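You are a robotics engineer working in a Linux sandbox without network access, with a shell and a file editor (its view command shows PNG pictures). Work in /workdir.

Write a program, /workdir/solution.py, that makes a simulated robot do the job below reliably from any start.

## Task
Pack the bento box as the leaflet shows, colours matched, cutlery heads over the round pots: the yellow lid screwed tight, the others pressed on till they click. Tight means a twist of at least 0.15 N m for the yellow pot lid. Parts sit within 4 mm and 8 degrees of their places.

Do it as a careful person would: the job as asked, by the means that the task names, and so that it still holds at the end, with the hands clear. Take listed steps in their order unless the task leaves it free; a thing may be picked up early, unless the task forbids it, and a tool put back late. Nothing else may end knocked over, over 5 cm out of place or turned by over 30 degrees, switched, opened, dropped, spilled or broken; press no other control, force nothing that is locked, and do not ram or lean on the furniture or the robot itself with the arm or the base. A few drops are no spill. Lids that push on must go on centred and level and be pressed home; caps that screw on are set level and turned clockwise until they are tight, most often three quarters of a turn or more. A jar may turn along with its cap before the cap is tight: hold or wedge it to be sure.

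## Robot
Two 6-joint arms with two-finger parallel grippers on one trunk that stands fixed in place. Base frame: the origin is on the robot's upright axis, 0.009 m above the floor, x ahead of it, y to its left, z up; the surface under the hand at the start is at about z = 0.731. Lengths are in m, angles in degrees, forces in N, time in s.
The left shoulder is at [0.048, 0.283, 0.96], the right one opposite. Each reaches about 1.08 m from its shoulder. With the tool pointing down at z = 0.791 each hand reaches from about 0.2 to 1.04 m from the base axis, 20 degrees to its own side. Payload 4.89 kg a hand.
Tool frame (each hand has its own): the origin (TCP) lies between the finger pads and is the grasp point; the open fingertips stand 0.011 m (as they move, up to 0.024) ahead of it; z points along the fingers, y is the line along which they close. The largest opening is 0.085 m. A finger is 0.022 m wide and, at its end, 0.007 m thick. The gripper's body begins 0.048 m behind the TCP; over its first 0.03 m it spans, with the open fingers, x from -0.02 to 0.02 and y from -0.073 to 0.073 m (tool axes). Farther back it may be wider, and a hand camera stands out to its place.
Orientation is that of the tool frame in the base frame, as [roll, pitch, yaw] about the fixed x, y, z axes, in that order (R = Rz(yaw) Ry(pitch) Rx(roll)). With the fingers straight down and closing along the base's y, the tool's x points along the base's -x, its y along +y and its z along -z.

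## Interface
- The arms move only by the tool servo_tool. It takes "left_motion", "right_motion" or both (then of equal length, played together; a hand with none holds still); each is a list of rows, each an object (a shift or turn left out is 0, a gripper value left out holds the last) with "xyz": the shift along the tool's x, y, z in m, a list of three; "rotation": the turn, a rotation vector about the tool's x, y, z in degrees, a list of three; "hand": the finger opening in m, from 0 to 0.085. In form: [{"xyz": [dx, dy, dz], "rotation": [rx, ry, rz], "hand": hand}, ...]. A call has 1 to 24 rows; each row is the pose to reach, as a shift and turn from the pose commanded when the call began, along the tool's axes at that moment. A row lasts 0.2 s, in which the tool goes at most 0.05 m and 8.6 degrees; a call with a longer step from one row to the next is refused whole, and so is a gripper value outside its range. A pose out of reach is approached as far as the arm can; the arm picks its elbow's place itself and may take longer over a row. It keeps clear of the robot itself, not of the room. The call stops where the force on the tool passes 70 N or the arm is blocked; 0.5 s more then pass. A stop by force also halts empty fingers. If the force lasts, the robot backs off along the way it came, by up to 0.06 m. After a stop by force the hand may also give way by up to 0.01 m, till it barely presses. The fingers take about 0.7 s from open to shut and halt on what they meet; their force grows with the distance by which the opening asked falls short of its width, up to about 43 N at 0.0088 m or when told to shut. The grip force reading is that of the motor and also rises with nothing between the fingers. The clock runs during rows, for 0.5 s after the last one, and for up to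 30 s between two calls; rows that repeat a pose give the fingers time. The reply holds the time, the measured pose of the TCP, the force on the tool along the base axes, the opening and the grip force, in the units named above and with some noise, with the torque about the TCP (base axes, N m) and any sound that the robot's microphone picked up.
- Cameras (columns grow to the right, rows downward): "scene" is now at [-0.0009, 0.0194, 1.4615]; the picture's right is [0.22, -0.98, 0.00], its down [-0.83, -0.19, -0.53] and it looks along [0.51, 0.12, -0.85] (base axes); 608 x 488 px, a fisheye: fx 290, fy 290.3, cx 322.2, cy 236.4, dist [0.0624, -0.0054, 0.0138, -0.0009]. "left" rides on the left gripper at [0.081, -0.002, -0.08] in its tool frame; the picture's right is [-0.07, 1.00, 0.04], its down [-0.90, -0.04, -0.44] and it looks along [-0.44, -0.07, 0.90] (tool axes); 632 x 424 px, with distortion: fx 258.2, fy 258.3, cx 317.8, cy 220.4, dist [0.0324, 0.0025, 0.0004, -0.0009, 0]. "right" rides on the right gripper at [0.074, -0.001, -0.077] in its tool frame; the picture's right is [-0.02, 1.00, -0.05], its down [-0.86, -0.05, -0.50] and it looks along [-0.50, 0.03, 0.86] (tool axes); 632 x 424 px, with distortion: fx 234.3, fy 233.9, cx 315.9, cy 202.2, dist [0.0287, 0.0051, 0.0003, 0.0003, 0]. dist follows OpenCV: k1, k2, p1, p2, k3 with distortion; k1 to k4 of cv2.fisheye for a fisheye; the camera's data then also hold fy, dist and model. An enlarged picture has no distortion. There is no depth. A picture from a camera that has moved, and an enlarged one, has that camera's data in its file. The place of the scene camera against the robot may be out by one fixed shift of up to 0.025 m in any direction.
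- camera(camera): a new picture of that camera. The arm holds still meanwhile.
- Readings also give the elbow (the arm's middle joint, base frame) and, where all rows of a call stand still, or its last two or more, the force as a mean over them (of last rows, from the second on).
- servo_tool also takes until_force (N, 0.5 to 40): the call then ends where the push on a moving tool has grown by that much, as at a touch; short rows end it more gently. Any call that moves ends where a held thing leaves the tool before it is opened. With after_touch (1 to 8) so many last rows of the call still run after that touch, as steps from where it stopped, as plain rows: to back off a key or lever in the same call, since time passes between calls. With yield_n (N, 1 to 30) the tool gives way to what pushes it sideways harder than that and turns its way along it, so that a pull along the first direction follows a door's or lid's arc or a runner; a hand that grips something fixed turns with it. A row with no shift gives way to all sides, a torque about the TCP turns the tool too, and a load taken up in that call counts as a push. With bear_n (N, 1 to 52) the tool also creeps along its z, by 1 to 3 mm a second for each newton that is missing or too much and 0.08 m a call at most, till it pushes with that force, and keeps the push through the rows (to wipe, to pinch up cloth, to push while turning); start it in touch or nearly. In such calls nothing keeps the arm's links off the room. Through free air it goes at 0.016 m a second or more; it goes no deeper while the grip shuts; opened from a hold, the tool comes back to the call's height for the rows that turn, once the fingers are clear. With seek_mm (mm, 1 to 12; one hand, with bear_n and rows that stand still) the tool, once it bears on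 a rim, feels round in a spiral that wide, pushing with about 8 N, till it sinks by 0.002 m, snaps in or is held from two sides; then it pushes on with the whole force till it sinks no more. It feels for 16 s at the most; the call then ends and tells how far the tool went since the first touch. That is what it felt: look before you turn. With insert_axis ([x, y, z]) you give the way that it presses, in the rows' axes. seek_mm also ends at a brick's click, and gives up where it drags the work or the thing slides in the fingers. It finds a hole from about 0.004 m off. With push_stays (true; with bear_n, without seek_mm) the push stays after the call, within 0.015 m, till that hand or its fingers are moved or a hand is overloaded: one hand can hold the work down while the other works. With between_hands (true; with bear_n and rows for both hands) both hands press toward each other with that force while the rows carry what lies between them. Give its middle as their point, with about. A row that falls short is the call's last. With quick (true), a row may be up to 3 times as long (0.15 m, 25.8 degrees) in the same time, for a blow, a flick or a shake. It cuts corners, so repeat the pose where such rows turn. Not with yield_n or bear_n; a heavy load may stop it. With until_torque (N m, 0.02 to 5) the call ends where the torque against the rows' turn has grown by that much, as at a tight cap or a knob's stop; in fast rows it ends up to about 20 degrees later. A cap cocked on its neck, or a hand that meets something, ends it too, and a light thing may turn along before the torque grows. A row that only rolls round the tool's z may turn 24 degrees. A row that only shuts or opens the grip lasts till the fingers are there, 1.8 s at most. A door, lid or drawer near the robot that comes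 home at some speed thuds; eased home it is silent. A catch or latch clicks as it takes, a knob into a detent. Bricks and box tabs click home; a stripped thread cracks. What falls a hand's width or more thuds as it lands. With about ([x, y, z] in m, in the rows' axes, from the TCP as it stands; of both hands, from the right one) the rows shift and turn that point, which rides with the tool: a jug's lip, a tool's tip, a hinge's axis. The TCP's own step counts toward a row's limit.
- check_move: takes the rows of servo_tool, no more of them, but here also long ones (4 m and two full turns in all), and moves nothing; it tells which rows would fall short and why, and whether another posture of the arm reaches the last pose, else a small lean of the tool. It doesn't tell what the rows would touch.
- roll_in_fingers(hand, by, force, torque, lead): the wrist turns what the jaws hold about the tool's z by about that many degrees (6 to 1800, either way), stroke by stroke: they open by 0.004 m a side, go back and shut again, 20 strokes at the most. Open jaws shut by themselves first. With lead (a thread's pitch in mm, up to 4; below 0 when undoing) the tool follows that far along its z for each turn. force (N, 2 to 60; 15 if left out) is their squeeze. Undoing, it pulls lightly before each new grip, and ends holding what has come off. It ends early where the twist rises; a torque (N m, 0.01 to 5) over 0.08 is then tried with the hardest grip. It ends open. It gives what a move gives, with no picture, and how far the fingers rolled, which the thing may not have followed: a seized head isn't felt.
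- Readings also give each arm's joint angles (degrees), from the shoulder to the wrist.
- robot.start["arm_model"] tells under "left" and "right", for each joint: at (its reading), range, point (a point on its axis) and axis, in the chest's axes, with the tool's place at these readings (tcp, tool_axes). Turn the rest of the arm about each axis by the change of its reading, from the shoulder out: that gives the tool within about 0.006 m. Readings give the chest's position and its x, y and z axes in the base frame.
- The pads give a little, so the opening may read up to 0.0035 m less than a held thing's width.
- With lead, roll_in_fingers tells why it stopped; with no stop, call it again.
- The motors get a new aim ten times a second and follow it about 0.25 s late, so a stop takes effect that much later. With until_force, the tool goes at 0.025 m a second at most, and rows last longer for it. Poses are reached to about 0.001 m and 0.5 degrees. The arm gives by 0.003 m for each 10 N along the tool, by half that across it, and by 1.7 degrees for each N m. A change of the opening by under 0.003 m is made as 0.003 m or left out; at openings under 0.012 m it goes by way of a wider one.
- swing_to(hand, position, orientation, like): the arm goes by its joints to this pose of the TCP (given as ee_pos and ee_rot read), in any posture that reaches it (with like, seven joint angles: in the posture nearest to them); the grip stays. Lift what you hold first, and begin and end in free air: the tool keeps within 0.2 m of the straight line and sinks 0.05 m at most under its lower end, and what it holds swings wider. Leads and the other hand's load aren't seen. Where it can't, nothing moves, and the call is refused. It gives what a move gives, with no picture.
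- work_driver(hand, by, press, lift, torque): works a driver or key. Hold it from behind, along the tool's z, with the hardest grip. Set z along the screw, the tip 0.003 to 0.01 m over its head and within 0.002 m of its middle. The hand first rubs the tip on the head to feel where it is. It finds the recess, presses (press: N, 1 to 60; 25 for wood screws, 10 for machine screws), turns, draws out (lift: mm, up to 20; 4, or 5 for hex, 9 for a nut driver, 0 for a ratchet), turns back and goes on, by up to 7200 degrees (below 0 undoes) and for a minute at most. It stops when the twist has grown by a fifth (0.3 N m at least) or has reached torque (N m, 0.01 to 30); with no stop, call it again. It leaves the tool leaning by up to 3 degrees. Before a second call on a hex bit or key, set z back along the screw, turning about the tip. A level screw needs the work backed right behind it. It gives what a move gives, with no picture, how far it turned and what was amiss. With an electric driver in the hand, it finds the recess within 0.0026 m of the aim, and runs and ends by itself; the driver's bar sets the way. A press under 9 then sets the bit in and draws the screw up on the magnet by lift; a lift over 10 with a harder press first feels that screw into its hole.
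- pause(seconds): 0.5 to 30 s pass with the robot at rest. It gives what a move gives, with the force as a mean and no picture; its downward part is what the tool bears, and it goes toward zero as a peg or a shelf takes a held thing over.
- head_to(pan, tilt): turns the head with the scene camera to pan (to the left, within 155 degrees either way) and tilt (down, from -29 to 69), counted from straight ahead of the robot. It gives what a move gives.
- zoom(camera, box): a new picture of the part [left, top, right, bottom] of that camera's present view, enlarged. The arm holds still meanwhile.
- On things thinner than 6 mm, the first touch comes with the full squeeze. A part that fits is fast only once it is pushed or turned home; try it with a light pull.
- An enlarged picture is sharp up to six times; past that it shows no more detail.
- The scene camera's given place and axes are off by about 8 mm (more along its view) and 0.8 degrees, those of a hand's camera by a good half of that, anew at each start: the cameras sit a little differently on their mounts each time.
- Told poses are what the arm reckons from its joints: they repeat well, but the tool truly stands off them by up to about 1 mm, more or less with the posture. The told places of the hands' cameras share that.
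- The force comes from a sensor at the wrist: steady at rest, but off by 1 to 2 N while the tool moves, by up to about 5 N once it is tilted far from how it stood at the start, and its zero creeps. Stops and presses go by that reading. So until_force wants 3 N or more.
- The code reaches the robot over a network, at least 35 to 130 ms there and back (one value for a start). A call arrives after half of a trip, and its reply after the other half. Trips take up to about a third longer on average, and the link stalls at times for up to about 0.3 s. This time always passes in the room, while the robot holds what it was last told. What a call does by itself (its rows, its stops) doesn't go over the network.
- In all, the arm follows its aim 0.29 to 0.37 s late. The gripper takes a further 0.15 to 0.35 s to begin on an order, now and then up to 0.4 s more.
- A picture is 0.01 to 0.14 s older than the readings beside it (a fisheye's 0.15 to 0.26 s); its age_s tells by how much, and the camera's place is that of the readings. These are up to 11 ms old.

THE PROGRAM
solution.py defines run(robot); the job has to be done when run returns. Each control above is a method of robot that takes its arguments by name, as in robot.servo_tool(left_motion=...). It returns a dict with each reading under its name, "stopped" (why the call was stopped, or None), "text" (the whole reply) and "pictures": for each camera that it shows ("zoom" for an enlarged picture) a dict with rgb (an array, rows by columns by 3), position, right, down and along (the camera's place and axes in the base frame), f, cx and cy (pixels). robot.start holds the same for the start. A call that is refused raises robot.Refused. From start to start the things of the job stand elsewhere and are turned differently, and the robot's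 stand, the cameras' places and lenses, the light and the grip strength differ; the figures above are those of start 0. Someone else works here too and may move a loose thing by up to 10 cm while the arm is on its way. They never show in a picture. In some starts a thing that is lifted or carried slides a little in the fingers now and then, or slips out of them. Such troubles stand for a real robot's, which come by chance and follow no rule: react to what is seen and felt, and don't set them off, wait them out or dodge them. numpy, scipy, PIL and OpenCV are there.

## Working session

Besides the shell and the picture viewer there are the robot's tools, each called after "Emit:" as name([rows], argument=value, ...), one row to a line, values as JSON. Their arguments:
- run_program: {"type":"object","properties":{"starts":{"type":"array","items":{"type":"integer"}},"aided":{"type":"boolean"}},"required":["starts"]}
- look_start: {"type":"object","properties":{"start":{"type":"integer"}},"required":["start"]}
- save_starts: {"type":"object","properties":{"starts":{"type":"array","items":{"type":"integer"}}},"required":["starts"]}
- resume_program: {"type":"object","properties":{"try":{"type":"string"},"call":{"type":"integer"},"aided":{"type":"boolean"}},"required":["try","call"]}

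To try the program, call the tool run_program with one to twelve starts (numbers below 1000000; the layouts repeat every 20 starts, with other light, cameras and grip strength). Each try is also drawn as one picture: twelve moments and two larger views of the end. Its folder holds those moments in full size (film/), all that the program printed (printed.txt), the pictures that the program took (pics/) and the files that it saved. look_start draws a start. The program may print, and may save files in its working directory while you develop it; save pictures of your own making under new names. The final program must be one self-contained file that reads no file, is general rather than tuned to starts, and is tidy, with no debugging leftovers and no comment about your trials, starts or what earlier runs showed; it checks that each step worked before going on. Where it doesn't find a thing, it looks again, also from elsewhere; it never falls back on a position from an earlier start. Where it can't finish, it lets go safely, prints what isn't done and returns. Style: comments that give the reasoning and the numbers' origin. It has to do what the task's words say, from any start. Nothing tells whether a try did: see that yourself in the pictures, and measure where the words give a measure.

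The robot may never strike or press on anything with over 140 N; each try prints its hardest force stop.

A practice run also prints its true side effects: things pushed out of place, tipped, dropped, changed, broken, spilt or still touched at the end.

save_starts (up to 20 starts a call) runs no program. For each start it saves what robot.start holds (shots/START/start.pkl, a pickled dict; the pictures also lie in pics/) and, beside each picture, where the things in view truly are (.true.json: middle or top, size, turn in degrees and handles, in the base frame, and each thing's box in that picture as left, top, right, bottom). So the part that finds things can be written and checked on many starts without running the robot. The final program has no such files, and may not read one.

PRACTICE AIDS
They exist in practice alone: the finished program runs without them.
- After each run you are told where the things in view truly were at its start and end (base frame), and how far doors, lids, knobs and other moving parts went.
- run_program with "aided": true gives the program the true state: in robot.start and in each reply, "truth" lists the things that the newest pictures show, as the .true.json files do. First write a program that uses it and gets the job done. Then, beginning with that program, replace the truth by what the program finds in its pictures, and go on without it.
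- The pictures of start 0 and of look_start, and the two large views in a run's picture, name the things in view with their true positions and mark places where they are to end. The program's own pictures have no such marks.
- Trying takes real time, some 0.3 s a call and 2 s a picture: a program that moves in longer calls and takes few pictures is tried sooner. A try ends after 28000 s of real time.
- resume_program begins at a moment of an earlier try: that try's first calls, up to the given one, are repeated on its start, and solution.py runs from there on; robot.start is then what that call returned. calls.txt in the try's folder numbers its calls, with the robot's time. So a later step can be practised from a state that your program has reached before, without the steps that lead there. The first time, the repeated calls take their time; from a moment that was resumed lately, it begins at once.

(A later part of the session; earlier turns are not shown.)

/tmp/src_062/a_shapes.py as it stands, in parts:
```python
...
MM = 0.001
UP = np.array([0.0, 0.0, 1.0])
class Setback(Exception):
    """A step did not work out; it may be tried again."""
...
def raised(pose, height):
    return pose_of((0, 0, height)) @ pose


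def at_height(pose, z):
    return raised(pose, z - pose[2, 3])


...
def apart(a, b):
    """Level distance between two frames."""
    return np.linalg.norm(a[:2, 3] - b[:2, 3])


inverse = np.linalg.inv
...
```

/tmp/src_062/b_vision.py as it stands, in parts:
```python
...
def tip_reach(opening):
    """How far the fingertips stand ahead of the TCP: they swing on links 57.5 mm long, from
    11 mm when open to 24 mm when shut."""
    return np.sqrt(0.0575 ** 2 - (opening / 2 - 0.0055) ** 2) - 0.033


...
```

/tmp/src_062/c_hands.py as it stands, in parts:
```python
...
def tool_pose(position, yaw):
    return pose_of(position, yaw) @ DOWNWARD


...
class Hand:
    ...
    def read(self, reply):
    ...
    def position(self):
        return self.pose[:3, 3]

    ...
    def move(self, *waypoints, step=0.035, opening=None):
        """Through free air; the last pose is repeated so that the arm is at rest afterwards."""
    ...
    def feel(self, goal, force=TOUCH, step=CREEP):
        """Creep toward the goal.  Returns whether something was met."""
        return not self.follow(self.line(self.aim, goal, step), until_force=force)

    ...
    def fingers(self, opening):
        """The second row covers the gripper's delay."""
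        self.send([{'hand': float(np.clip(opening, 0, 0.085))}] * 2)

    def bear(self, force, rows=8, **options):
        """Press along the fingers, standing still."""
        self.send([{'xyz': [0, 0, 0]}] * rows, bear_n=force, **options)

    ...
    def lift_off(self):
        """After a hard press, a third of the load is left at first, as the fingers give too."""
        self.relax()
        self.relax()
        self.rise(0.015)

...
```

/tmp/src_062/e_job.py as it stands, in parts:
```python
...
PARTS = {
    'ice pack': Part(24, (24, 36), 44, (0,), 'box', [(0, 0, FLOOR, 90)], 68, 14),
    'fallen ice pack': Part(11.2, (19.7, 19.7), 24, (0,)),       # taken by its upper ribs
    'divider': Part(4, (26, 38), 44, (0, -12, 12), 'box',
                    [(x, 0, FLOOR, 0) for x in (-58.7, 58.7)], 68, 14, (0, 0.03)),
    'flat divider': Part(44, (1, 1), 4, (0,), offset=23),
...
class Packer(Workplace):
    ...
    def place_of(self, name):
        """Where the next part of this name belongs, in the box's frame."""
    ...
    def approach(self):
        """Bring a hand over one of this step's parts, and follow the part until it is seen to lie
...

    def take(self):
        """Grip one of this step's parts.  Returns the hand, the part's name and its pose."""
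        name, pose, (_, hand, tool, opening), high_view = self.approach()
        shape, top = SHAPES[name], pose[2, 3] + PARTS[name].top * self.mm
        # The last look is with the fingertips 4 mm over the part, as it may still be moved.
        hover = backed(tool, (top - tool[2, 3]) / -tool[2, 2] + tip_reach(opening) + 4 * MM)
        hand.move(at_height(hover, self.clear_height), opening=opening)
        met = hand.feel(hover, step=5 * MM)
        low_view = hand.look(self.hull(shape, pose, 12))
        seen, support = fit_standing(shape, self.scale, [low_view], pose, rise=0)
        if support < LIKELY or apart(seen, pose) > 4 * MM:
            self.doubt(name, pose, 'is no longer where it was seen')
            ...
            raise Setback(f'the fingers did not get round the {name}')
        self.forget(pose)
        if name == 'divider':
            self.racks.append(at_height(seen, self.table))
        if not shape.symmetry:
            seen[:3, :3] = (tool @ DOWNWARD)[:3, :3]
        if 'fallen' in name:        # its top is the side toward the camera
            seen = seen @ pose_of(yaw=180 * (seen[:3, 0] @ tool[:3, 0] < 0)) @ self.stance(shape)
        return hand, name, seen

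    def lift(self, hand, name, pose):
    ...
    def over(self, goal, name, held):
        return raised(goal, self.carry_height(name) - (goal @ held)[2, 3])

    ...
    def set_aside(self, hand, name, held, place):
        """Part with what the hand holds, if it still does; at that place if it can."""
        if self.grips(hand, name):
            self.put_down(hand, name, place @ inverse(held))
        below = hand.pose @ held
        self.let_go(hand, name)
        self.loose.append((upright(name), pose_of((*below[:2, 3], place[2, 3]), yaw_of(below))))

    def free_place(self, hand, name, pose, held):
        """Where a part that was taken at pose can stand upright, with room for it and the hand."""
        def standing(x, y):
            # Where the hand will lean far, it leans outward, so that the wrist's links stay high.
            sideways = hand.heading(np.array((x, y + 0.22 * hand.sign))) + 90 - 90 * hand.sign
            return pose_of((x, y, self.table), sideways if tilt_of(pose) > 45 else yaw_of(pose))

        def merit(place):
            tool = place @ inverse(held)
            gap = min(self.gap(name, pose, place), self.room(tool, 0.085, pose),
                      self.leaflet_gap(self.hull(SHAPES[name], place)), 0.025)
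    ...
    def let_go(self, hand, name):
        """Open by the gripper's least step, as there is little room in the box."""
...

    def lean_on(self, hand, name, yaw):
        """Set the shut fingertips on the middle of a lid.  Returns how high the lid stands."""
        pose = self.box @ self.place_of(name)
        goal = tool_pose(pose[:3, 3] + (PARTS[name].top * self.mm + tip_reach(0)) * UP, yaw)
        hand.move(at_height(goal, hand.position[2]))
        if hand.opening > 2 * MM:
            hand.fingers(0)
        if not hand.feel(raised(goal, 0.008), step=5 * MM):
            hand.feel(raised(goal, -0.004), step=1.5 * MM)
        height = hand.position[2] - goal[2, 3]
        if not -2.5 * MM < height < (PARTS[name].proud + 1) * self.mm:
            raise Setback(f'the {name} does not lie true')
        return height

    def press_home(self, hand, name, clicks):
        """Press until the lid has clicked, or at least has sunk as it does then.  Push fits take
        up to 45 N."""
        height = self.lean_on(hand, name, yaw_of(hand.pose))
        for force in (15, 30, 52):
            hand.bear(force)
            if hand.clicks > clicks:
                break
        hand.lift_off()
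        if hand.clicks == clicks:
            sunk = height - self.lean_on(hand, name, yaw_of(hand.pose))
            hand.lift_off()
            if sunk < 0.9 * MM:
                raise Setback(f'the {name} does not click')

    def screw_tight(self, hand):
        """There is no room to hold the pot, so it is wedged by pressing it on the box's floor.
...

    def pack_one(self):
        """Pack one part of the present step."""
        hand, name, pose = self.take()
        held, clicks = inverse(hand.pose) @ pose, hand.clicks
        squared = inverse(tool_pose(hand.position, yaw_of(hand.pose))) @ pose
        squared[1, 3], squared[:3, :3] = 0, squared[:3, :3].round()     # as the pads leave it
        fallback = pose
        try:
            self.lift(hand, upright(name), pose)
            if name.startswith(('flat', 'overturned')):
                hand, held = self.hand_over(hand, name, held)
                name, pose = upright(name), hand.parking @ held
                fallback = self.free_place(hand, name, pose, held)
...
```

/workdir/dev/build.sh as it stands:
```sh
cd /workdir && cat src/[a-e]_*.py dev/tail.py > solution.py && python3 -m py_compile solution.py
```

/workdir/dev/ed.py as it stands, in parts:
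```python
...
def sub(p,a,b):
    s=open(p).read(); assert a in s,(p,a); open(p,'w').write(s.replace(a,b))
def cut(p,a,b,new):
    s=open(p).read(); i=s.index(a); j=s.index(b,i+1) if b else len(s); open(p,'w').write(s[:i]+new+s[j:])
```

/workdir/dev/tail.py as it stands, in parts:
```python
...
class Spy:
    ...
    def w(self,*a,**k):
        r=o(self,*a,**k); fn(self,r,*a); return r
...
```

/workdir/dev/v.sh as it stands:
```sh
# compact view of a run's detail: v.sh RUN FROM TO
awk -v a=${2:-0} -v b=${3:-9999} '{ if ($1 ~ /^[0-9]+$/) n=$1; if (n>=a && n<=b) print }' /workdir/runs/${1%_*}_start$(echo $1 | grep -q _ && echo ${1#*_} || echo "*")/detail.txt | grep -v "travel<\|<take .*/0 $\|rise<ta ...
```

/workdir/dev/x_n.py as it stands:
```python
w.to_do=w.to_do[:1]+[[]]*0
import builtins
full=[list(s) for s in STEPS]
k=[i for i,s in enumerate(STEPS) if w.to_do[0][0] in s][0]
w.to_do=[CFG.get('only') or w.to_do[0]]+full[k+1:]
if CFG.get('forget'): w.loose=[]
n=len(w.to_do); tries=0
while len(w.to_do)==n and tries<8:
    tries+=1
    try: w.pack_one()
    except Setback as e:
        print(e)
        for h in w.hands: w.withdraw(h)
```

Emit:
resume_program(try="064_start189", call=340, aided=true)

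```text
start 189: the program ran to its end; ended at 692 s after 14 calls; force stops 0; side effects: none; picture: runs/065_start189/film.png
truly, at the start (base frame, m): bento box middle [0.649, -0.123, 0.771], turned -98.0 degrees; ice pack middle [0.48, 0.03, 0.758], turned -161.0 degrees; divider middle [0.463, -0.553, 0.763], turned -74.0 degrees; divider middle [0.431, -0.562, 0.763], turned -74.0 degrees; lettuce tub middle [0.784, -0.225, 0.755], turned -91.0 degrees; mince tub middle [0.699, -0.355, 0.755], turned -72.0 degrees; salsa pot middle [0.443, -0.354, 0.755], turned -75.0 degrees; dressing pot middle [0.705, -0.429, 0.755], turned 114.0 degrees; travel fork middle [0.459, -0.161, 0.742], turned -115.0 degrees; travel spoon middle [0.478, 0.338, 0.742], turned -81.0 degrees; cutlery rest middle [0.53, 0.232, 0.744], turned -116.0 degrees; green tub lid middle [0.519, -0.319, 0.743], turned 10.0 degrees; brown tub lid middle [0.541, -0.406, 0.743], turned -79.0 degrees; red pot lid middle [0.863, -0.431, 0.743], turned -157.0 degrees; yellow pot lid middle [0.593, -0.595, 0.743], turned -141.0 degrees; bento lid middle [0.736, 0.219, 0.754], turned -123.0 degrees
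truly, at the end (base frame, m): bento box middle [0.649, -0.125, 0.771], turned -100.0 degrees; ice pack middle [0.648, -0.124, 0.762], turned -99.0 degrees; divider middle [0.658, -0.071, 0.762], turned 80.0 degrees; divider middle [0.639, -0.177, 0.762], turned 81.0 degrees; lettuce tub middle [0.697, -0.078, 0.759], turned -100.0 degrees; mince tub middle [0.619, -0.064, 0.759], turned 80.0 degrees; salsa pot middle [0.679, -0.185, 0.759], turned -86.0 degrees; dressing pot middle [0.6, -0.172, 0.759], turned 128.0 degrees; travel fork middle [0.459, -0.161, 0.742], turned -115.0 degrees; travel spoon middle [0.478, 0.338, 0.742], turned -81.0 degrees; cutlery rest middle [0.53, 0.232, 0.744], turned -116.0 degrees; green tub lid middle [0.697, -0.078, 0.776], turned 80.0 degrees; brown tub lid middle [0.541, -0.406, 0.743], turned -79.0 degrees; red pot lid middle [0.863, -0.431, 0.743], turned -157.0 degrees; yellow pot lid middle [0.6, -0.172, 0.775], turned -59.0 degrees; bento lid middle [0.736, 0.219, 0.754], turned -123.0 degrees
start lettuce tub [697.0 -78.0 759.0] None 0
start green tub lid [694.0 -78.0 779.0] None 7
[696.8 -77.6 808.3] [-1.  -1.7  9.2] None
8N lettuce tub [697.0 -78.0 759.0] None 0
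8N green tub lid [694.0 -77.0 779.0] None 7
[697.3 -79.4 804.2] [-2.7 -0.1  7.1] None
seek lettuce tub [697.0 -77.0 759.0] None 0
seek green tub lid [698.0 -77.0 775.0] None 0
end lettuce tub [697.0 -78.0 759.0] None 0
end green tub lid [697.0 -78.0 776.0] None 0
left: [['green lid', 'brown lid', 'red lid'], ['cutlery rest'], ['spoon', 'fork'], ['box lid']] calls 325 cpu 1
```

```bash
cd /workdir && cat > /tmp/e1.py <<'E'
exec(open('/workdir/dev/ed.py').read())
cut(J,'    def lean_on(self, hand, name, yaw):','    def press_home(','''    def lean_on(self, hand, name, yaw):
        """Set the shut fingertips on the middle of a lid.  Returns how high the lid stands.  A lid
        that hangs on the rim by an edge is slid about until it drops level."""
        part, pose = PARTS[name], self.box @ self.place_of(name)
        goal = tool_pose(pose[:3, 3] + (part.top * self.mm + tip_reach(0)) * UP, yaw)
        hand.move(at_height(goal, hand.position[2]))
        if hand.opening > 2 * MM:
            hand.fingers(0)
        for spiral in (3, 5, None):
            if not hand.feel(raised(goal, 0.008), step=5 * MM):
                hand.feel(raised(goal, -0.004), step=1.5 * MM)
            height = hand.position[2] - goal[2, 3]
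            if -2.5 * MM < height < (part.proud + 0.5) * self.mm:
                return height
            if not (spiral and 0 < height < (part.entry + 3) * self.mm):
                raise Setback(f'the {name} does not lie true')
            hand.bear(8, seek_mm=spiral)
            hand.lift_off()

''')
sub(J,'''    def take(self):
        """Grip one of this step's parts.  Returns the hand, the part's name and its pose."""
        name, pose, (_, hand, tool, opening), high_view = self.approach()
''','''    def take(self, name, pose, grasp, high_view):
        """Grip the part that the hand has come over.  Returns its exact pose."""
        _, hand, tool, opening = grasp
''')
sub(J,'        return hand, name, seen\n','        return seen\n')
sub(J,'''    def pack_one(self):
        """Pack one part of the present step."""
        hand, name, pose = self.take()
        held, clicks = inverse(hand.pose) @ pose, hand.clicks
''','''    def bring_in(self, hand, name, pose):
        """Carry the part, which is gripped at pose, to its place and let go of it."""
        held = inverse(hand.pose) @ pose
''')
sub(J,'''        self.let_go(hand, name)
        if name == 'yellow lid':
            self.screw_tight(hand)
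''','''        self.let_go(hand, name)

    def pack_one(self):
        """Pack one part of the present step."""
        name, pose, grasp, picture = self.approach()
        hand, clicks = grasp[1], grasp[1].clicks
        # A lid that already lies on its tub leaves no room for a grip, and needs none.
        if not (name in self.to_do[0] and PARTS[name].on.endswith('tub')
                and apart(pose, self.box @ self.place_of(name)) < 8 * MM):
            self.bring_in(hand, name, self.take(name, pose, grasp, picture))
        if name == 'yellow lid':
            self.screw_tight(hand)
''')
E
python3 /tmp/e1.py; cat dev/ed.py; sh dev/build.sh; grep -n "def press_home" -B3 -A3 src/e_job.py; echo '{"state":"/workdir/runs/064_start189/state/311.pkl","exec":"/workdir/dev/x_n.py"}' > dev/cfg.json; grep -h "== lean yellow" runs/06[14]_*/detail.txt | awk '{print $5}' | sort -n | tail -5
```

```text
A,B,C,D,J=['/workdir/src/'+n+'.py' for n in ('a_shapes','b_vision','c_hands','d_scene','e_job')]
T='/workdir/dev/tail.py'
def sub(p,a,b):
    s=open(p).read(); assert a in s,(p,a); open(p,'w').write(s.replace(a,b))
def cut(p,a,b,new):
    s=open(p).read(); i=s.index(a); j=s.index(b,i+1) if b else len(s); open(p,'w').write(s[:i]+new+s[j:])
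612-            hand.bear(8, seek_mm=spiral)
613-            hand.lift_off()
614-
615:    def press_home(self, hand, name, clicks):
616-        """Press until the lid has clicked, or at least has sunk as it does then.  Push fits take
617-        up to 45 N."""
618-        height = self.lean_on(hand, name, yaw_of(hand.pose))
4.8
4.9
5.0
5.2
5.5
```

Emit:
resume_program(try="064_start189", call=342)

```text
start 189: the program ran to its end; ended at 876 s after 117 calls; force stops 0; side effects: none; picture: runs/066_start189/film.png
truly, at the start (base frame, m): bento box middle [0.649, -0.123, 0.771], turned -98.0 degrees; ice pack middle [0.48, 0.03, 0.758], turned -161.0 degrees; divider middle [0.463, -0.553, 0.763], turned -74.0 degrees; divider middle [0.431, -0.562, 0.763], turned -74.0 degrees; lettuce tub middle [0.784, -0.225, 0.755], turned -91.0 degrees; mince tub middle [0.699, -0.355, 0.755], turned -72.0 degrees; salsa pot middle [0.443, -0.354, 0.755], turned -75.0 degrees; dressing pot middle [0.705, -0.429, 0.755], turned 114.0 degrees; travel fork middle [0.459, -0.161, 0.742], turned -115.0 degrees; travel spoon middle [0.478, 0.338, 0.742], turned -81.0 degrees; cutlery rest middle [0.53, 0.232, 0.744], turned -116.0 degrees; green tub lid middle [0.519, -0.319, 0.743], turned 10.0 degrees; brown tub lid middle [0.541, -0.406, 0.743], turned -79.0 degrees; red pot lid middle [0.863, -0.431, 0.743], turned -157.0 degrees; yellow pot lid middle [0.593, -0.595, 0.743], turned -141.0 degrees; bento lid middle [0.736, 0.219, 0.754], turned -123.0 degrees
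truly, at the end (base frame, m): bento box middle [0.648, -0.124, 0.771], turned -99.0 degrees; ice pack middle [0.648, -0.124, 0.762], turned -99.0 degrees; divider middle [0.657, -0.07, 0.762], turned 80.0 degrees; divider middle [0.639, -0.177, 0.762], turned 81.0 degrees; lettuce tub middle [0.696, -0.077, 0.759], turned -99.0 degrees; mince tub middle [0.618, -0.064, 0.759], turned 81.0 degrees; salsa pot middle [0.679, -0.184, 0.759], turned -86.0 degrees; dressing pot middle [0.601, -0.172, 0.759], turned 129.0 degrees; travel fork middle [0.459, -0.161, 0.742], turned -115.0 degrees; travel spoon middle [0.478, 0.338, 0.742], turned -81.0 degrees; cutlery rest middle [0.53, 0.232, 0.744], turned -116.0 degrees; green tub lid middle [0.696, -0.077, 0.775], turned 81.0 degrees; brown tub lid middle [0.618, -0.064, 0.774], turned 80.0 degrees; red pot lid middle [0.679, -0.184, 0.775], turned 149.0 degrees; yellow pot lid middle [0.601, -0.172, 0.775], turned -58.0 degrees; bento lid middle [0.736, 0.219, 0.754], turned -123.0 degrees
left: [['cutlery rest'], ['spoon', 'fork'], ['box lid']] calls 428 cpu 21
```

```bash
cd /workdir && cat runs/066_start189/printed.txt; grep "==\|snap\|seek\|!!" runs/066_start189/detail.txt | cut -c1-170
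```

```text
left: [['cutlery rest'], ['spoon', 'fork'], ['box lid']] calls 428 cpu 21
== approach brown lid [540.8 -406.0 737.4] 101.4 merit 8.2 room 77.8
== held brown lid seen [0.0 0.0 0.3] tilt 0.3
== lower brown lid True off [0.2 -0.2 -3.3] [-0.1 0.1 0.1]
== lean brown lid 1.3
342 r bear<press_home 8 {'bear_n': 30} p [619.4 -63.6 802.6] [-179.6 -0.2 -99.9] F [-4.2 -3.4 28.3] T [-0.05 0.11 0.04] w 0.0/29 heard: snap
==== state 345 left [['green lid', 'red lid']] cpu 2
== approach red lid [862.8 -430.9 737.4] -0.0 merit 0.7 room -2.8
== held red lid seen [-0.1 0.1 0.2] tilt 0.2
== lower red lid True off [-0.6 0.2 -1.3] [-0.1 0.0 0.2]
== lean red lid 1.4
373 r bear<press_home 8 {'bear_n': 30} p [677.7 -184.1 802.8] [179.9 0.2 170.3] F [-6.5 -2.5 30.1] T [-0.02 0.35 0.01] w 0.0/29 heard: snap
==== state 376 left [['green lid']] cpu 3
== approach green lid [697.5 -72.9 765.4] 82.6 merit -2.5 room -4.2
== lean green lid 1.4
424 r bear<press_home 8 {'bear_n': 30} p [696.2 -75.1 802.4] [-179.8 0.0 -97.5] F [-5.3 -2.8 29.8] T [-0.07 0.35 -0.01] w 0.0/29 heard: snap
==== state 427 left [['cutlery rest']] cpu 21
!!!! 428 left: [['cutlery rest'], ['spoon', 'fork'], ['box lid']] calls 428 cpu 21
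```

```bash
cd /workdir && sed -i 's/self.place_of(name)) < 8 \* MM):/self.place_of(name)) < 10 * MM):/' src/e_job.py && sh dev/build.sh && cat > dev/x_a.py <<'E'
h=w.hands[1]; h.aim=h.pose
w.press_home(h,'green lid',h.clicks)
E
echo '{"state":"/workdir/runs/064_start189/state/311.pkl","exec":"/workdir/dev/x_a.py"}' > dev/cfg.json
```

```text
(no output)
```

Emit:
resume_program(try="064_start189", call=342)

```text
start 189: the program ran to its end; ended at 705 s after 15 calls; force stops 0; side effects: none; picture: runs/067_start189/film.png
truly, at the start (base frame, m): bento box middle [0.649, -0.123, 0.771], turned -98.0 degrees; ice pack middle [0.48, 0.03, 0.758], turned -161.0 degrees; divider middle [0.463, -0.553, 0.763], turned -74.0 degrees; divider middle [0.431, -0.562, 0.763], turned -74.0 degrees; lettuce tub middle [0.784, -0.225, 0.755], turned -91.0 degrees; mince tub middle [0.699, -0.355, 0.755], turned -72.0 degrees; salsa pot middle [0.443, -0.354, 0.755], turned -75.0 degrees; dressing pot middle [0.705, -0.429, 0.755], turned 114.0 degrees; travel fork middle [0.459, -0.161, 0.742], turned -115.0 degrees; travel spoon middle [0.478, 0.338, 0.742], turned -81.0 degrees; cutlery rest middle [0.53, 0.232, 0.744], turned -116.0 degrees; green tub lid middle [0.519, -0.319, 0.743], turned 10.0 degrees; brown tub lid middle [0.541, -0.406, 0.743], turned -79.0 degrees; red pot lid middle [0.863, -0.431, 0.743], turned -157.0 degrees; yellow pot lid middle [0.593, -0.595, 0.743], turned -141.0 degrees; bento lid middle [0.736, 0.219, 0.754], turned -123.0 degrees
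truly, at the end (base frame, m): bento box middle [0.65, -0.123, 0.771], turned -100.0 degrees; ice pack middle [0.649, -0.123, 0.762], turned -100.0 degrees; divider middle [0.659, -0.069, 0.762], turned 79.0 degrees; divider middle [0.639, -0.176, 0.762], turned 80.0 degrees; lettuce tub middle [0.698, -0.077, 0.759], turned -100.0 degrees; mince tub middle [0.62, -0.062, 0.759], turned 80.0 degrees; salsa pot middle [0.679, -0.184, 0.759], turned -87.0 degrees; dressing pot middle [0.601, -0.17, 0.759], turned 128.0 degrees; travel fork middle [0.459, -0.161, 0.742], turned -115.0 degrees; travel spoon middle [0.478, 0.338, 0.742], turned -81.0 degrees; cutlery rest middle [0.53, 0.232, 0.744], turned -116.0 degrees; green tub lid middle [0.698, -0.077, 0.775], turned 79.0 degrees; brown tub lid middle [0.541, -0.406, 0.743], turned -79.0 degrees; red pot lid middle [0.863, -0.431, 0.743], turned -157.0 degrees; yellow pot lid middle [0.601, -0.17, 0.775], turned -59.0 degrees; bento lid middle [0.736, 0.219, 0.754], turned -123.0 degrees
left: [['green lid', 'brown lid', 'red lid'], ['cutlery rest'], ['spoon', 'fork'], ['box lid']] calls 326 cpu 1
```

```bash
cd /workdir && W=200 sh dev/v.sh 067_189; cat src/a_shapes.py
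```

```text
313 r move<lean_on 2 p [698.7 -72.3 848.0] [-179.8 0.0 -100.3] F [0.8 -0.5 0.2] T [0.09 0.09 -0.01] w 0.0/31 
314 r feel<lean_on 8 p [698.7 -72.3 811.1] [179.7 0.0 -100.3] F [0.8 -0.6 0.7] T [0.10 0.11 0.01] w 0.0/32 
315 r feel<lean_on 8 p [698.8 -72.1 808.9] [179.8 0.0 -100.3] F [1.4 -0.5 1.8] T [0.08 0.20 0.01] w 0.0/31 stopped in row 5 (
316 r bear<lean_on<press_home 8 {'bear_n': 8, 'seek_mm': 3} p [701.2 -71.9 804.0] [179.8 0.2 -101.3] F [-1.8 1.8 7.7] T [0.15 0.16 0.00] w 0.0/29 the right tool went since the first touch: [0.0022, 0.
317 r relax<lift_off<lean_on<press_home 3 p [701.1 -72.9 804.5] [179.9 -0.1 -100.3] F [0.8 1.1 2.6] T [0.10 0.16 -0.02] w 0.0/28 
318 r move<rise<lift_off 3 p [701.1 -73.4 818.1] [179.9 -0.2 -100.3] F [1.0 -1.0 0.2] T [0.17 0.13 -0.01] w 0.0/31 
319 r feel<lean_on 2 p [698.3 -72.8 811.4] [179.9 -0.2 -100.3] F [1.2 -0.3 0.0] T [0.07 0.14 0.00] w 0.0/31 
320 r feel<lean_on 9 p [698.5 -73.0 804.6] [179.9 -0.2 -100.3] F [0.5 -0.5 1.7] T [0.12 0.03 0.01] w 0.0/29 stopped in row 9 (
== lean green lid 1.4
321 r bear<press_home 8 {'bear_n': 15} p [699.3 -72.3 803.8] [-179.9 -0.1 -100.3] F [-2.7 -1.4 14.4] T [0.04 0.14 0.03] w 0.0/29 
322 r bear<press_home 8 {'bear_n': 30} p [699.0 -72.3 802.4] [-179.8 -0.1 -100.3] F [-7.2 -3.5 29.3] T [-0.03 0.24 0.02] w 0.0/29 heard: snap
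323 r relax<lift_off<press_home 3 p [698.6 -72.5 802.8] [-179.7 0.0 -100.3] F [0.3 0.1 12.5] T [0.13 0.08 0.02] w 0.0/29 
324 r relax<lift_off<press_home 3 p [698.9 -72.5 802.9] [-179.8 0.0 -100.3] F [1.6 0.8 7.5] T [0.12 0.11 0.02] w 0.0/29 
325 r move<rise<lift_off 3 p [697.8 -73.5 815.6] [180.0 -0.1 -100.3] F [1.1 -0.4 -0.2] T [0.08 0.14 -0.01] w 0.0/31 
!!!! 326 left: [['green lid', 'brown lid', 'red lid'], ['cutlery rest'], ['spoon', 'fork'], ['box lid']] calls 326 cpu 1
"""Pack the bento box in the leaflet's order: ice pack, dividers, containers, their lids, cutlery
rest, cutlery, box lid.

All parts share one scale factor, so each is described once, in nominal millimetres.  The hand
cameras are calibrated on the box, which also gives that factor and the table's height.  A part
is found by its colours, and its outline is then fitted to the picture's edges.  The seats and
slots leave about 0.7 mm of play, so the held part and its place are both measured again, by the
same camera, just before it goes in.

Every step is checked by depth, sound or picture.  One that fails raises a Setback: what is held
is set down, and the part is looked for and taken anew.

Poses are 4 x 4 matrices in the base frame; lengths are in metres and angles in degrees, unless
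they are said to be otherwise.
"""
import re
from dataclasses import dataclass, replace
from itertools import product

import cv2
import numpy as np
from scipy.ndimage import gaussian_filter1d, label, minimum_filter, uniform_filter
from scipy.optimize import least_squares
from scipy.spatial.transform import Rotation

MM = 0.001
UP = np.array([0.0, 0.0, 1.0])


class Setback(Exception):
    """A step did not work out; it may be tried again."""


# ------------------------------------------------------------------------------------ poses

def pose_of(position=(0, 0, 0), yaw=0.0):
    """A level frame."""
    return twist(position, (0, 0, np.radians(yaw)))


def twist(shift, turn):
    """A shift and a turn, the latter as a rotation vector in radians."""
    pose = np.eye(4)
    pose[:3, :3] = cv2.Rodrigues(np.array(turn, float))[0]
    pose[:3, 3] = shift
    return pose


def raised(pose, height):
    return pose_of((0, 0, height)) @ pose


def at_height(pose, z):
    return raised(pose, z - pose[2, 3])


def pivoted(point, turn):
    """A turn (a rotation vector in degrees) about a point."""
    return twist(point, np.radians(turn)) @ pose_of(np.negative(point))


def apply(pose, points):
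    return np.asarray(points) @ pose[:3, :3].T + pose[:3, 3]


def unit(vectors):
    return vectors / (np.linalg.norm(vectors, axis=-1, keepdims=True) + 1e-12)


def wrap(angle, period=360.0):
    return (angle + period / 2) % period - period / 2


def yaw_of(pose):
    """Heading of a frame, taken from its y axis so that it also serves a downward tool."""
    return np.degrees(np.arctan2(-pose[0, 1], pose[1, 1]))


def tilt_of(pose):
    return np.degrees(np.arccos(np.clip(pose[2, 2], -1, 1)))


def turn_between(a, b):
    """Rotation vector from frame a to frame b, in a's axes and degrees."""
    return Rotation.from_matrix(a[:3, :3].T @ b[:3, :3]).as_rotvec(degrees=True)


def apart(a, b):
    """Level distance between two frames."""
    return np.linalg.norm(a[:2, 3] - b[:2, 3])


inverse = np.linalg.inv


# ---------------------------------------------------------------------------------- colours

def contrast(a, b):
    """Ratio of two channels; the offset keeps the grain of dark pixels down."""
    return (a - b) / (a + b + 0.06)


def tealness(r, g, b):
    return (g - r - abs(g - b)) / (g + r + 0.06)


def capped(value, knee):
    """Flatten a cue above the knee, so that a sheen on the part does not pass for its outline."""
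    return np.minimum(value, knee + 0.1 * (value - knee))


def whiteness(r, g, b):
    low, high = np.minimum(np.minimum(r, g), b), np.maximum(np.maximum(r, g), b)
    return low / (high + 0.06) + 0.3 * np.log(low + 0.06)


def own_tint(r, g, b):
    """The tint in which a part differs from what is round it, as brown may from wood in any way.
    The first axis runs along the outline, the second across it."""
    tint = np.array([4.5 * contrast(r, g), 1.5 * contrast(g, b)])
    step = np.median(tint[:, :, :1] - tint[:, :, -1:], axis=1, keepdims=True)
    return (tint * step).sum(0) / (np.linalg.norm(step, axis=0) + 0.045)


# An outline is where its cue falls, going outward.  Only the fall counts, so a camera's colour
# cast does not matter, and as the cues are ratios, shadows hardly do.  They are scaled so that a
# clear edge falls by about 0.25, and the cameras' grain by under 0.05.
CUES = {
    'teal': lambda r, g, b: capped(tealness(r, g, b), 0.15),
    'dot': lambda r, g, b: -tealness(r, g, b),
    'blue': lambda r, g, b: capped(2 * contrast(b, g), 0.3),
    'green': lambda r, g, b: capped(contrast(g, np.maximum(r, b)), 0.25),
    'red': lambda r, g, b: capped(contrast(r, g), 0.45),
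    'yellow': lambda r, g, b: contrast(np.minimum(r, g), b) + 0.2 * np.log(r + 0.06),
    'tint': own_tint,
    'white': whiteness,
    'light': lambda r, g, b: np.log(r + g + b + 0.2),
    'print': lambda r, g, b: -np.log(r + g + b + 0.2),
}

# Windows that tell parts of like shape apart, wide enough for exposures from half to one and a
# half times the usual: range of hue (degrees), range of saturation, lowest value.
COLOURS = {
    'teal': (152, 202, 0.22, 1, 0.05),
    'blue': (190, 234, 0.18, 1, 0.2),
    'green': (88, 142, 0.3, 1, 0.12),
    'red': (-16, 22, 0.45, 1, 0.18),
    'yellow': (35, 68, 0.45, 1, 0.3),
    'orange': (8, 54, 0.42, 1, 0.3),
    'brown': (10, 50, 0.38, 1, 0.1),
    'white': (0, 360, 0, 0.36, 0.28),
    'shaded white': (0, 360, 0, 0.36, 0),
    'any food': (0, 360, 0.33, 1, 0),
    'lettuce': (62, 125, 0.25, 1, 0.12),
    'mince': (-5, 52, 0.15, 1, 0.04),
    'salsa': (-18, 42, 0.35, 1, 0.15),
    'dressing': (20, 62, 0.25, 1, 0.25),
}


def has_colour(hsv, name):
    h_low, h_high, s_low, s_high, v_low = COLOURS[name]
    h, s, v = hsv[..., 0], hsv[..., 1], hsv[..., 2]
    return ((h - h_low) % 360 <= h_high - h_low) & (s >= s_low) & (s <= s_high) & (v >= v_low)


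# ----------------------------------------------------------------------------------- shapes
# Nominal millimetres, measured in calibrated pictures of the parts.  A part's origin is the
# middle of its underside, x runs along its length and z up.

def rounded(a, b, radius, centre=(0, 0), spacing=4.0):
    """Points and outward normals round a rectangle of half sizes a, b with rounded corners."""
    points, normals = [], []
    corners = np.array([(1, 1), (-1, 1), (-1, -1), (1, -1)]) * (a - radius, b - radius)
    for k, corner in enumerate(corners):
        for t in fractions(radius * np.pi / 2, min(spacing, 3.0)):
            normals.append((np.cos((k + t) * np.pi / 2), np.sin((k + t) * np.pi / 2)))
            points.append(corner + radius * np.array(normals[-1]))
        side = corners[(k + 1) % 4] - corner
        for t in fractions(np.linalg.norm(side), spacing):
            normals.append((np.cos((k + 1) * np.pi / 2), np.sin((k + 1) * np.pi / 2)))
            points.append(corner + t * side + radius * np.array(normals[-1]))
    return np.array(points) + centre, np.array(normals)


def fractions(length, spacing):
    """Even sample places along a stretch; short ones get six so that a part's ends count."""
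    count = max(6, round(length / spacing)) if length > 3.5 else int(length > 1.5)
    return (np.arange(count) + 0.5) / max(count, 1)


def oval(a, b, centre, span=180):
    angles = np.radians(np.linspace(-span, span, 33)[1:])
    circle = np.c_[np.cos(angles), np.sin(angles)]
    return circle * (a, b) + centre, unit(circle * (b, a))


def polyline(corners, centre=(0, 0)):
    """Points and outward normals along corners that run anticlockwise."""
    corners = np.array(corners, float) + centre
    pairs = [(p + t * (q - p), unit(q - p)[::-1] * (1, -1))
             for p, q in zip(corners, corners[1:]) for t in fractions(np.linalg.norm(q - p), 5.0)]
    return tuple(np.array(column) for column in zip(*pairs))


def hollow(outline):
    return outline[0], -outline[1]


def edge_rows(cue, points, face_a, face_b, out, fillet):
    """Edge samples: place, normals of the two faces that meet there, way out, fillet, cue."""
    count = len(points)
    vectors = [np.broadcast_to(v, (count, 3)) for v in (points, face_a, face_b, out)]
    return np.c_[np.hstack(vectors), np.full(count, fillet), np.full(count, list(CUES).index(cue))]


def rim(cue, outline, z, facing=1, fillet=0.0):
    """The edge between an upright wall and a top (facing 1) or an underside (-1)."""
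    points, normals = (np.c_[v, np.zeros(len(v))] for v in outline)
    out = normals + facing * UP
    return edge_rows(cue, points + z * UP - fillet * out, normals, facing * UP, out, fillet)


def slab(cue, outline, bottom, top, fillet=0.0):
    return np.vstack([rim(cue, outline, top, 1, fillet), rim(cue, outline, bottom, -1, fillet)])


def marking(cue, outline, z):
    """A flat outline: a knife edge, which is seen from anywhere above."""
    points, normals = (np.c_[v, np.zeros(len(v))] for v in outline)
    return edge_rows(cue, points + z * UP, 0.01 * normals + UP, 0.01 * normals - UP, normals, 0)


def uprights(cue, a, b, bottom, top, fillet):
    """The four upright edges of a block."""
    heights = np.outer(bottom + (top - bottom) * fractions(top - bottom, 4.0), UP)
    return np.vstack([edge_rows(cue, heights + (i * (a - fillet), j * (b - fillet), 0),
                                (i, 0, 0), (0, j, 0), (i, j, 0), fillet)
                      for i in (-1, 1) for j in (-1, 1)])


def patch(colour, xs, ys, z, facing=UP):
    """Places that have to show a colour, and the way that they face."""
    return colour, np.array([(x, y, z) for x in xs for y in ys], float), facing


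class Shape:
    """How a thing looks: its edges, and patches of its colours.

    half: half length and half width; corner: the radius of its corners; symmetry: the turn that
    changes nothing (0: any).
    """

    def __init__(self, half, corner, height, symmetry, edges, patches):
        self.half, self.height, self.symmetry = np.array(half, float), height, symmetry
        self.corner, self.patches, self.stance = corner, patches, np.eye(4)
        self.footprint = np.vstack([rounded(*half, corner)[0], np.array(
            [(1, 1), (-1, 1), (-1, -1), (1, -1)]) * (self.half - 0.3 * corner)])
        self.hull = np.vstack([np.c_[self.footprint, np.full(len(self.footprint), z)]
                               for z in (0, height)])
        self.rows = rows = np.vstack(edges)
        self.points, self.face_a, self.face_b, self.out = np.split(rows[:, :12], 4, axis=1)
        self.fillet, self.cue = rows[:, 12], rows[:, 13].astype(int)
        self.along = unit(np.cross(self.face_a, self.face_b))
        self.side = np.c_[self.out[:, :2], -self.out[:, :2]].argmax(1)

    def without_foot(self):
        """The shape as it shows in the box, where seats and guides hide its lower edge."""
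        return Shape(self.half, self.corner, self.height, self.symmetry,
                     [self.rows[self.out[:, 2] >= 0]], self.patches)

    def restood(self, stance, half, height, symmetry, edges, patches):
        """The thing on another face.  stance: the pose of its upright frame, in which the edges
        are given, in the new one."""
        rows = np.vstack(edges)
        rows[:, :12] = (rows[:, :12].reshape(-1, 3) @ stance[:3, :3].T).reshape(-1, 12)
        rows[:, :3] += stance[:3, 3]
        shape = Shape(half, self.corner if stance[2, 2] < -0.5 else 2, height, symmetry, [rows],
                      patches)
        shape.stance = stance
        return shape

    def fallen(self, foot, slope, symmetry, edges, ends, top):
        """The shape after a fall about its length, toward the new +x.  foot, slope: the height and
        rise of its axis then; edges, ends: further edges and patches; top: the new top's patch."""
        stance = twist((-self.height / 2, 0, foot), (0, np.pi / 2 - slope, 0)) @ pose_of(yaw=90)
        outer = (self.out * self.points)[:, :2].sum(1) > 0
        ends = [(colour, apply(stance, points), stance[:3, :3] @ facing)
                for colour, points, facing in ends]
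        return self.restood(stance, (self.height / 2, self.half[0]),
                            2 * (foot + slope * self.height), symmetry, [self.rows[outer], *edges],
                            [top] + ends)

    def overturned(self):
        return self.restood(pivoted(self.height / 2 * UP, (180, 0, 0)), self.half, self.height,
                            self.symmetry, [self.rows], self.patches)

    def outline(self, eye, every=slice(None)):
        """Edge places, their outward directions, and which of them are contours from the eye."""
        view = unit(np.asarray(eye)[..., None, :] - self.points[every])
        a, b = (view * self.face_a[every]).sum(-1), (view * self.face_b[every]).sum(-1)
        across = np.cross(self.along[every], view)
        end_on = (across ** 2).sum(-1) < 0.2 ** 2
        across = unit(across * (across * self.out[every]).sum(-1, keepdims=True))
        return self.points[every] + self.fillet[every, None] * across, across, (a * b < 0) & ~end_on


BOX_HALF, BOX_HEIGHT, FLOOR = (113.5, 86.5), 70.5, 4.0
# The coloured dots on the box's floor: tubs at -x, round pots at +x.
SEATS = {'green': (-59, 43), 'brown': (-59, -43), 'red': (59, 43), 'yellow': (59, -43)}
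# The leaflet's colours, for each container's dot and lid.
COLOUR_OF = {'lettuce tub': 'green', 'mince tub': 'brown',
             'salsa pot': 'red', 'dressing pot': 'yellow'}
LIDS = [f'{colour} lid' for colour in COLOUR_OF.values()]
STEPS = [['ice pack'], ['divider', 'divider'], list(COLOUR_OF), LIDS, ['cutlery rest'],
         ['spoon', 'fork'], ['box lid']]
LANES = {'fork': 14, 'spoon': -14}      # as printed on the rest, with the heads toward +x
REST_TOP = 8.0
TINES = [(25, -6), (38, -11), (48, -11), (75, -10.3), (75, -8.3), (48, -7.2), (48, -5.0),
         (75, -4.1), (75, -2.1), (48, -1.1)]
FORK_HEAD = TINES + [(x, -y) for x, y in TINES[::-1]]


def box_shape(with_dots):
    edges = [slab('teal', rounded(*BOX_HALF, 14.5), 0, BOX_HEIGHT)]
    if with_dots:
        edges += [marking('dot', oval(11, 11, seat), FLOOR + 0.3) for seat in SEATS.values()]
    return Shape(BOX_HALF, 14.5, BOX_HEIGHT, 360 if with_dots else 180, edges,
                 [patch('teal', (-105, 105), (-78, -40, 40, 78), BOX_HEIGHT - 3)])


def container_shape(food, a, b, corner):
    """A white cup with walls 2 mm thick that narrows by 1.5 mm a side toward its foot."""
    edges = [rim('white', rounded(a, b, corner), 38),
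             rim('white', hollow(rounded(a - 2, b - 2, corner - 2)), 38),
             rim('white', rounded(a - 1.5, b - 1.5, corner - 1.5), 0, -1)]
    return Shape((a, b), corner, 38, 0 if a == b else 180, edges,
                 [patch(food, np.linspace(-a / 2, a / 2, 5), (-b / 3, 0, b / 3), 34)])


def fallen_container(shape):
    """Its sides now make the outline; the food or the white bottom tells which end is in view."""
    a, b = shape.half
    sides = [uprights('white', a - less, b - less, z - 5, z + 5, shape.corner - less)
             for z, less in ((8, 1.2), (19, 0.75), (30, 0.3))]
    ends = [patch('any food', (-a / 3, 0, a / 3), (b / 2,), 38),
            patch('shaded white', (-a / 3, 0, a / 3), (b / 2,), 0, -UP)]
    return shape.fallen(b - 1.5, 1.5 / 38, 360, sides, ends,
                        patch('white', (-11, 0, 11), (-a / 3, 0, a / 3), 2 * b - 3))


def lid_shape(colour, cue, a, b, corner):
    return Shape((a, b), corner, 11, 0 if a == b else 180,
                 [rim(cue, rounded(a, b, corner), 11, 1, 0.5),
                  rim(cue, rounded(a, b, corner), 0, -1)],
                 [patch(colour, np.linspace(-a, a, 5) * 0.6, (-0.6 * b, 0, 0.6 * b), 11)])


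def shaded_edge(shape, outline, z):
    return Shape(shape.half, shape.corner, z, shape.symmetry, [marking('light', outline, z)], [])


def skirt_shape(lid):
    return shaded_edge(lid, hollow(rounded(*lid.half - 3.4, lid.corner - 3.4)), 11)


def cutlery_shape(head, head_z):
    return Shape((75, 12.5), 2, 9, 360,
                 [slab('tint', polyline([(23, 6), (-74.7, 6), (-74.7, -6), (23, -6)]), 0, 9, 2),
                  marking('tint', head, head_z)],
                 [patch('orange', range(-65, 20, 12), (0,), 7),
                  patch('orange', (40, 45), (-6, 0, 6), head_z)])


def ice_pack_shape(edges):
    return Shape((81.5, 7.1), 2.5, 44, 180, edges, [patch('blue', range(-70, 71, 20), (0,), 42)])


def rib_tops():
    """The ice pack has a pair of ribs on each side: the dividers' inner slots."""
    return [marking('light', (np.array([(x + 1.2 * out, side * y) for y in range(8, 12)]),
                              np.tile((out, 0), (4, 1))), 42.4)
            for x, out, side in product((-4.4, 4.4), (-1, 1), (-1, 1))]


def divider_shape():
    sides = [polyline([(47, 2), (-47, 2)]), polyline([(-47, -2), (47, -2)])]
    ends = np.array([(i * 50.5, y) for i in (-1, 1) for y in np.linspace(-0.8, 0.8, 8)])
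    return Shape((50.5, 2), 0.5, 44, 180,
                 [rim('white', side, 44, 1, 0.5) for side in sides]
                 + [slab('white', (ends, np.sign(ends) * (1, 0)), 0, 44, 4),
                    uprights('white', 50.5, 2, 4, 40, 0.5)],
                 [patch('white', range(-40, 41, 20), (0,), z) for z in (42, 34)])


def flat_divider_shape():
    shape = Shape((50.5, 22), 4, 4, 180, [slab('white', rounded(50.5, 22, 4), 0, 4, 0.5)],
                  [patch('white', range(-40, 41, 20), (y,), 4) for y in (-15, 0, 15)])
    shape.stance = twist((0, 22, 2), (np.pi / 2, 0, 0))
    return shape


EMPTY_BOX, BOX, RIBS = box_shape(True), box_shape(False), ice_pack_shape(rib_tops())
SHAPES = {
    'ice pack': ice_pack_shape([slab('blue', rounded(81.5, 7.1, 2.5), 0, 44, 2.5),
                                uprights('blue', 81.5, 7.1, 3, 41, 2.5)]),
    'divider': divider_shape(),
    'lettuce tub': container_shape('lettuce', 37.6, 23.9, 12),
    'mince tub': container_shape('mince', 37.6, 23.9, 12),
    'salsa pot': container_shape('salsa', 22.7, 22.7, 22.7),
    'dressing pot': container_shape('dressing', 18.8, 18.8, 18.8),
    'green lid': lid_shape('green', 'green', 41.5, 27.5, 15.6),
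    'brown lid': lid_shape('brown', 'tint', 41.5, 27.5, 15.6),
    'red lid': lid_shape('red', 'red', 26.5, 26.5, 26.5),
    'yellow lid': lid_shape('yellow', 'yellow', 22.5, 22.5, 22.5),
    'cutlery rest': Shape((108, 27), 1.5, 14, 360,
                          [slab('white', rounded(108, 27, 1.5), 0, REST_TOP, 2.3),
                           marking('print', oval(24, 12.5, (51, LANES['spoon'])), REST_TOP),
                           marking('print', polyline(FORK_HEAD, (0, LANES['fork'])), REST_TOP)]
                          + [marking('print', polyline(side, (0, y)), REST_TOP)
                             for y in LANES.values()
                             for side in ([(0, 6), (-55, 6)], [(-55, -6), (0, -6)])],
                          [patch('white', (-98, -88, 88, 98), (-17, 0, 17), REST_TOP)]),
    'spoon': cutlery_shape(oval(24, 12.5, (51, 0), 145), 6.7),
    'fork': cutlery_shape(polyline(FORK_HEAD), 2.5),
    'box lid': Shape((117.5, 90.5), 18.3, 11, 180,
                     [slab('teal', rounded(117.4, 90.4, 18.4), 0, 10),
                      rim('white', rounded(50, 8, 2), 34.3, 1, 2.5)],
                     [patch('teal', (-95, -70, 70, 95), (-70, 0, 70), 10),
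                      patch('white', range(-40, 41, 20), (0,), 34)]),
}
# A part that slips or is pushed may land on another face.  The ice pack then lies on its ribs.
SHAPES.update({f'fallen {name}': fallen_container(SHAPES[name]) for name in COLOUR_OF})
SHAPES['fallen ice pack'] = SHAPES['ice pack'].fallen(
    12, 0, 180, [], [], patch('blue', (-15, 15), range(-70, 71, 20), 19))
SHAPES['flat divider'] = flat_divider_shape()
SHAPES.update({f'overturned {name}': SHAPES[name].overturned() for name in (*LIDS, *LANES)})
# These outlines are much the same either way up.  What tells is an edge that shows one way only:
# the inside of a lid's skirt, the spoon's hollow, the step from the fork's handle down to its head.
TELLTALES = {f'overturned {name}': skirt_shape(SHAPES[name]) for name in LIDS}
TELLTALES['spoon'] = shaded_edge(SHAPES['spoon'], hollow(oval(21, 10.5, (51, 0))), 6.7)
TELLTALES['fork'] = shaded_edge(SHAPES['fork'], polyline([(25, -4), (25, 0), (25, 4)]), 8)


def upright(name):
    """The name of the part itself, whichever way it lies."""
    return re.sub('^(fallen|flat|overturned) ', '', name)
```

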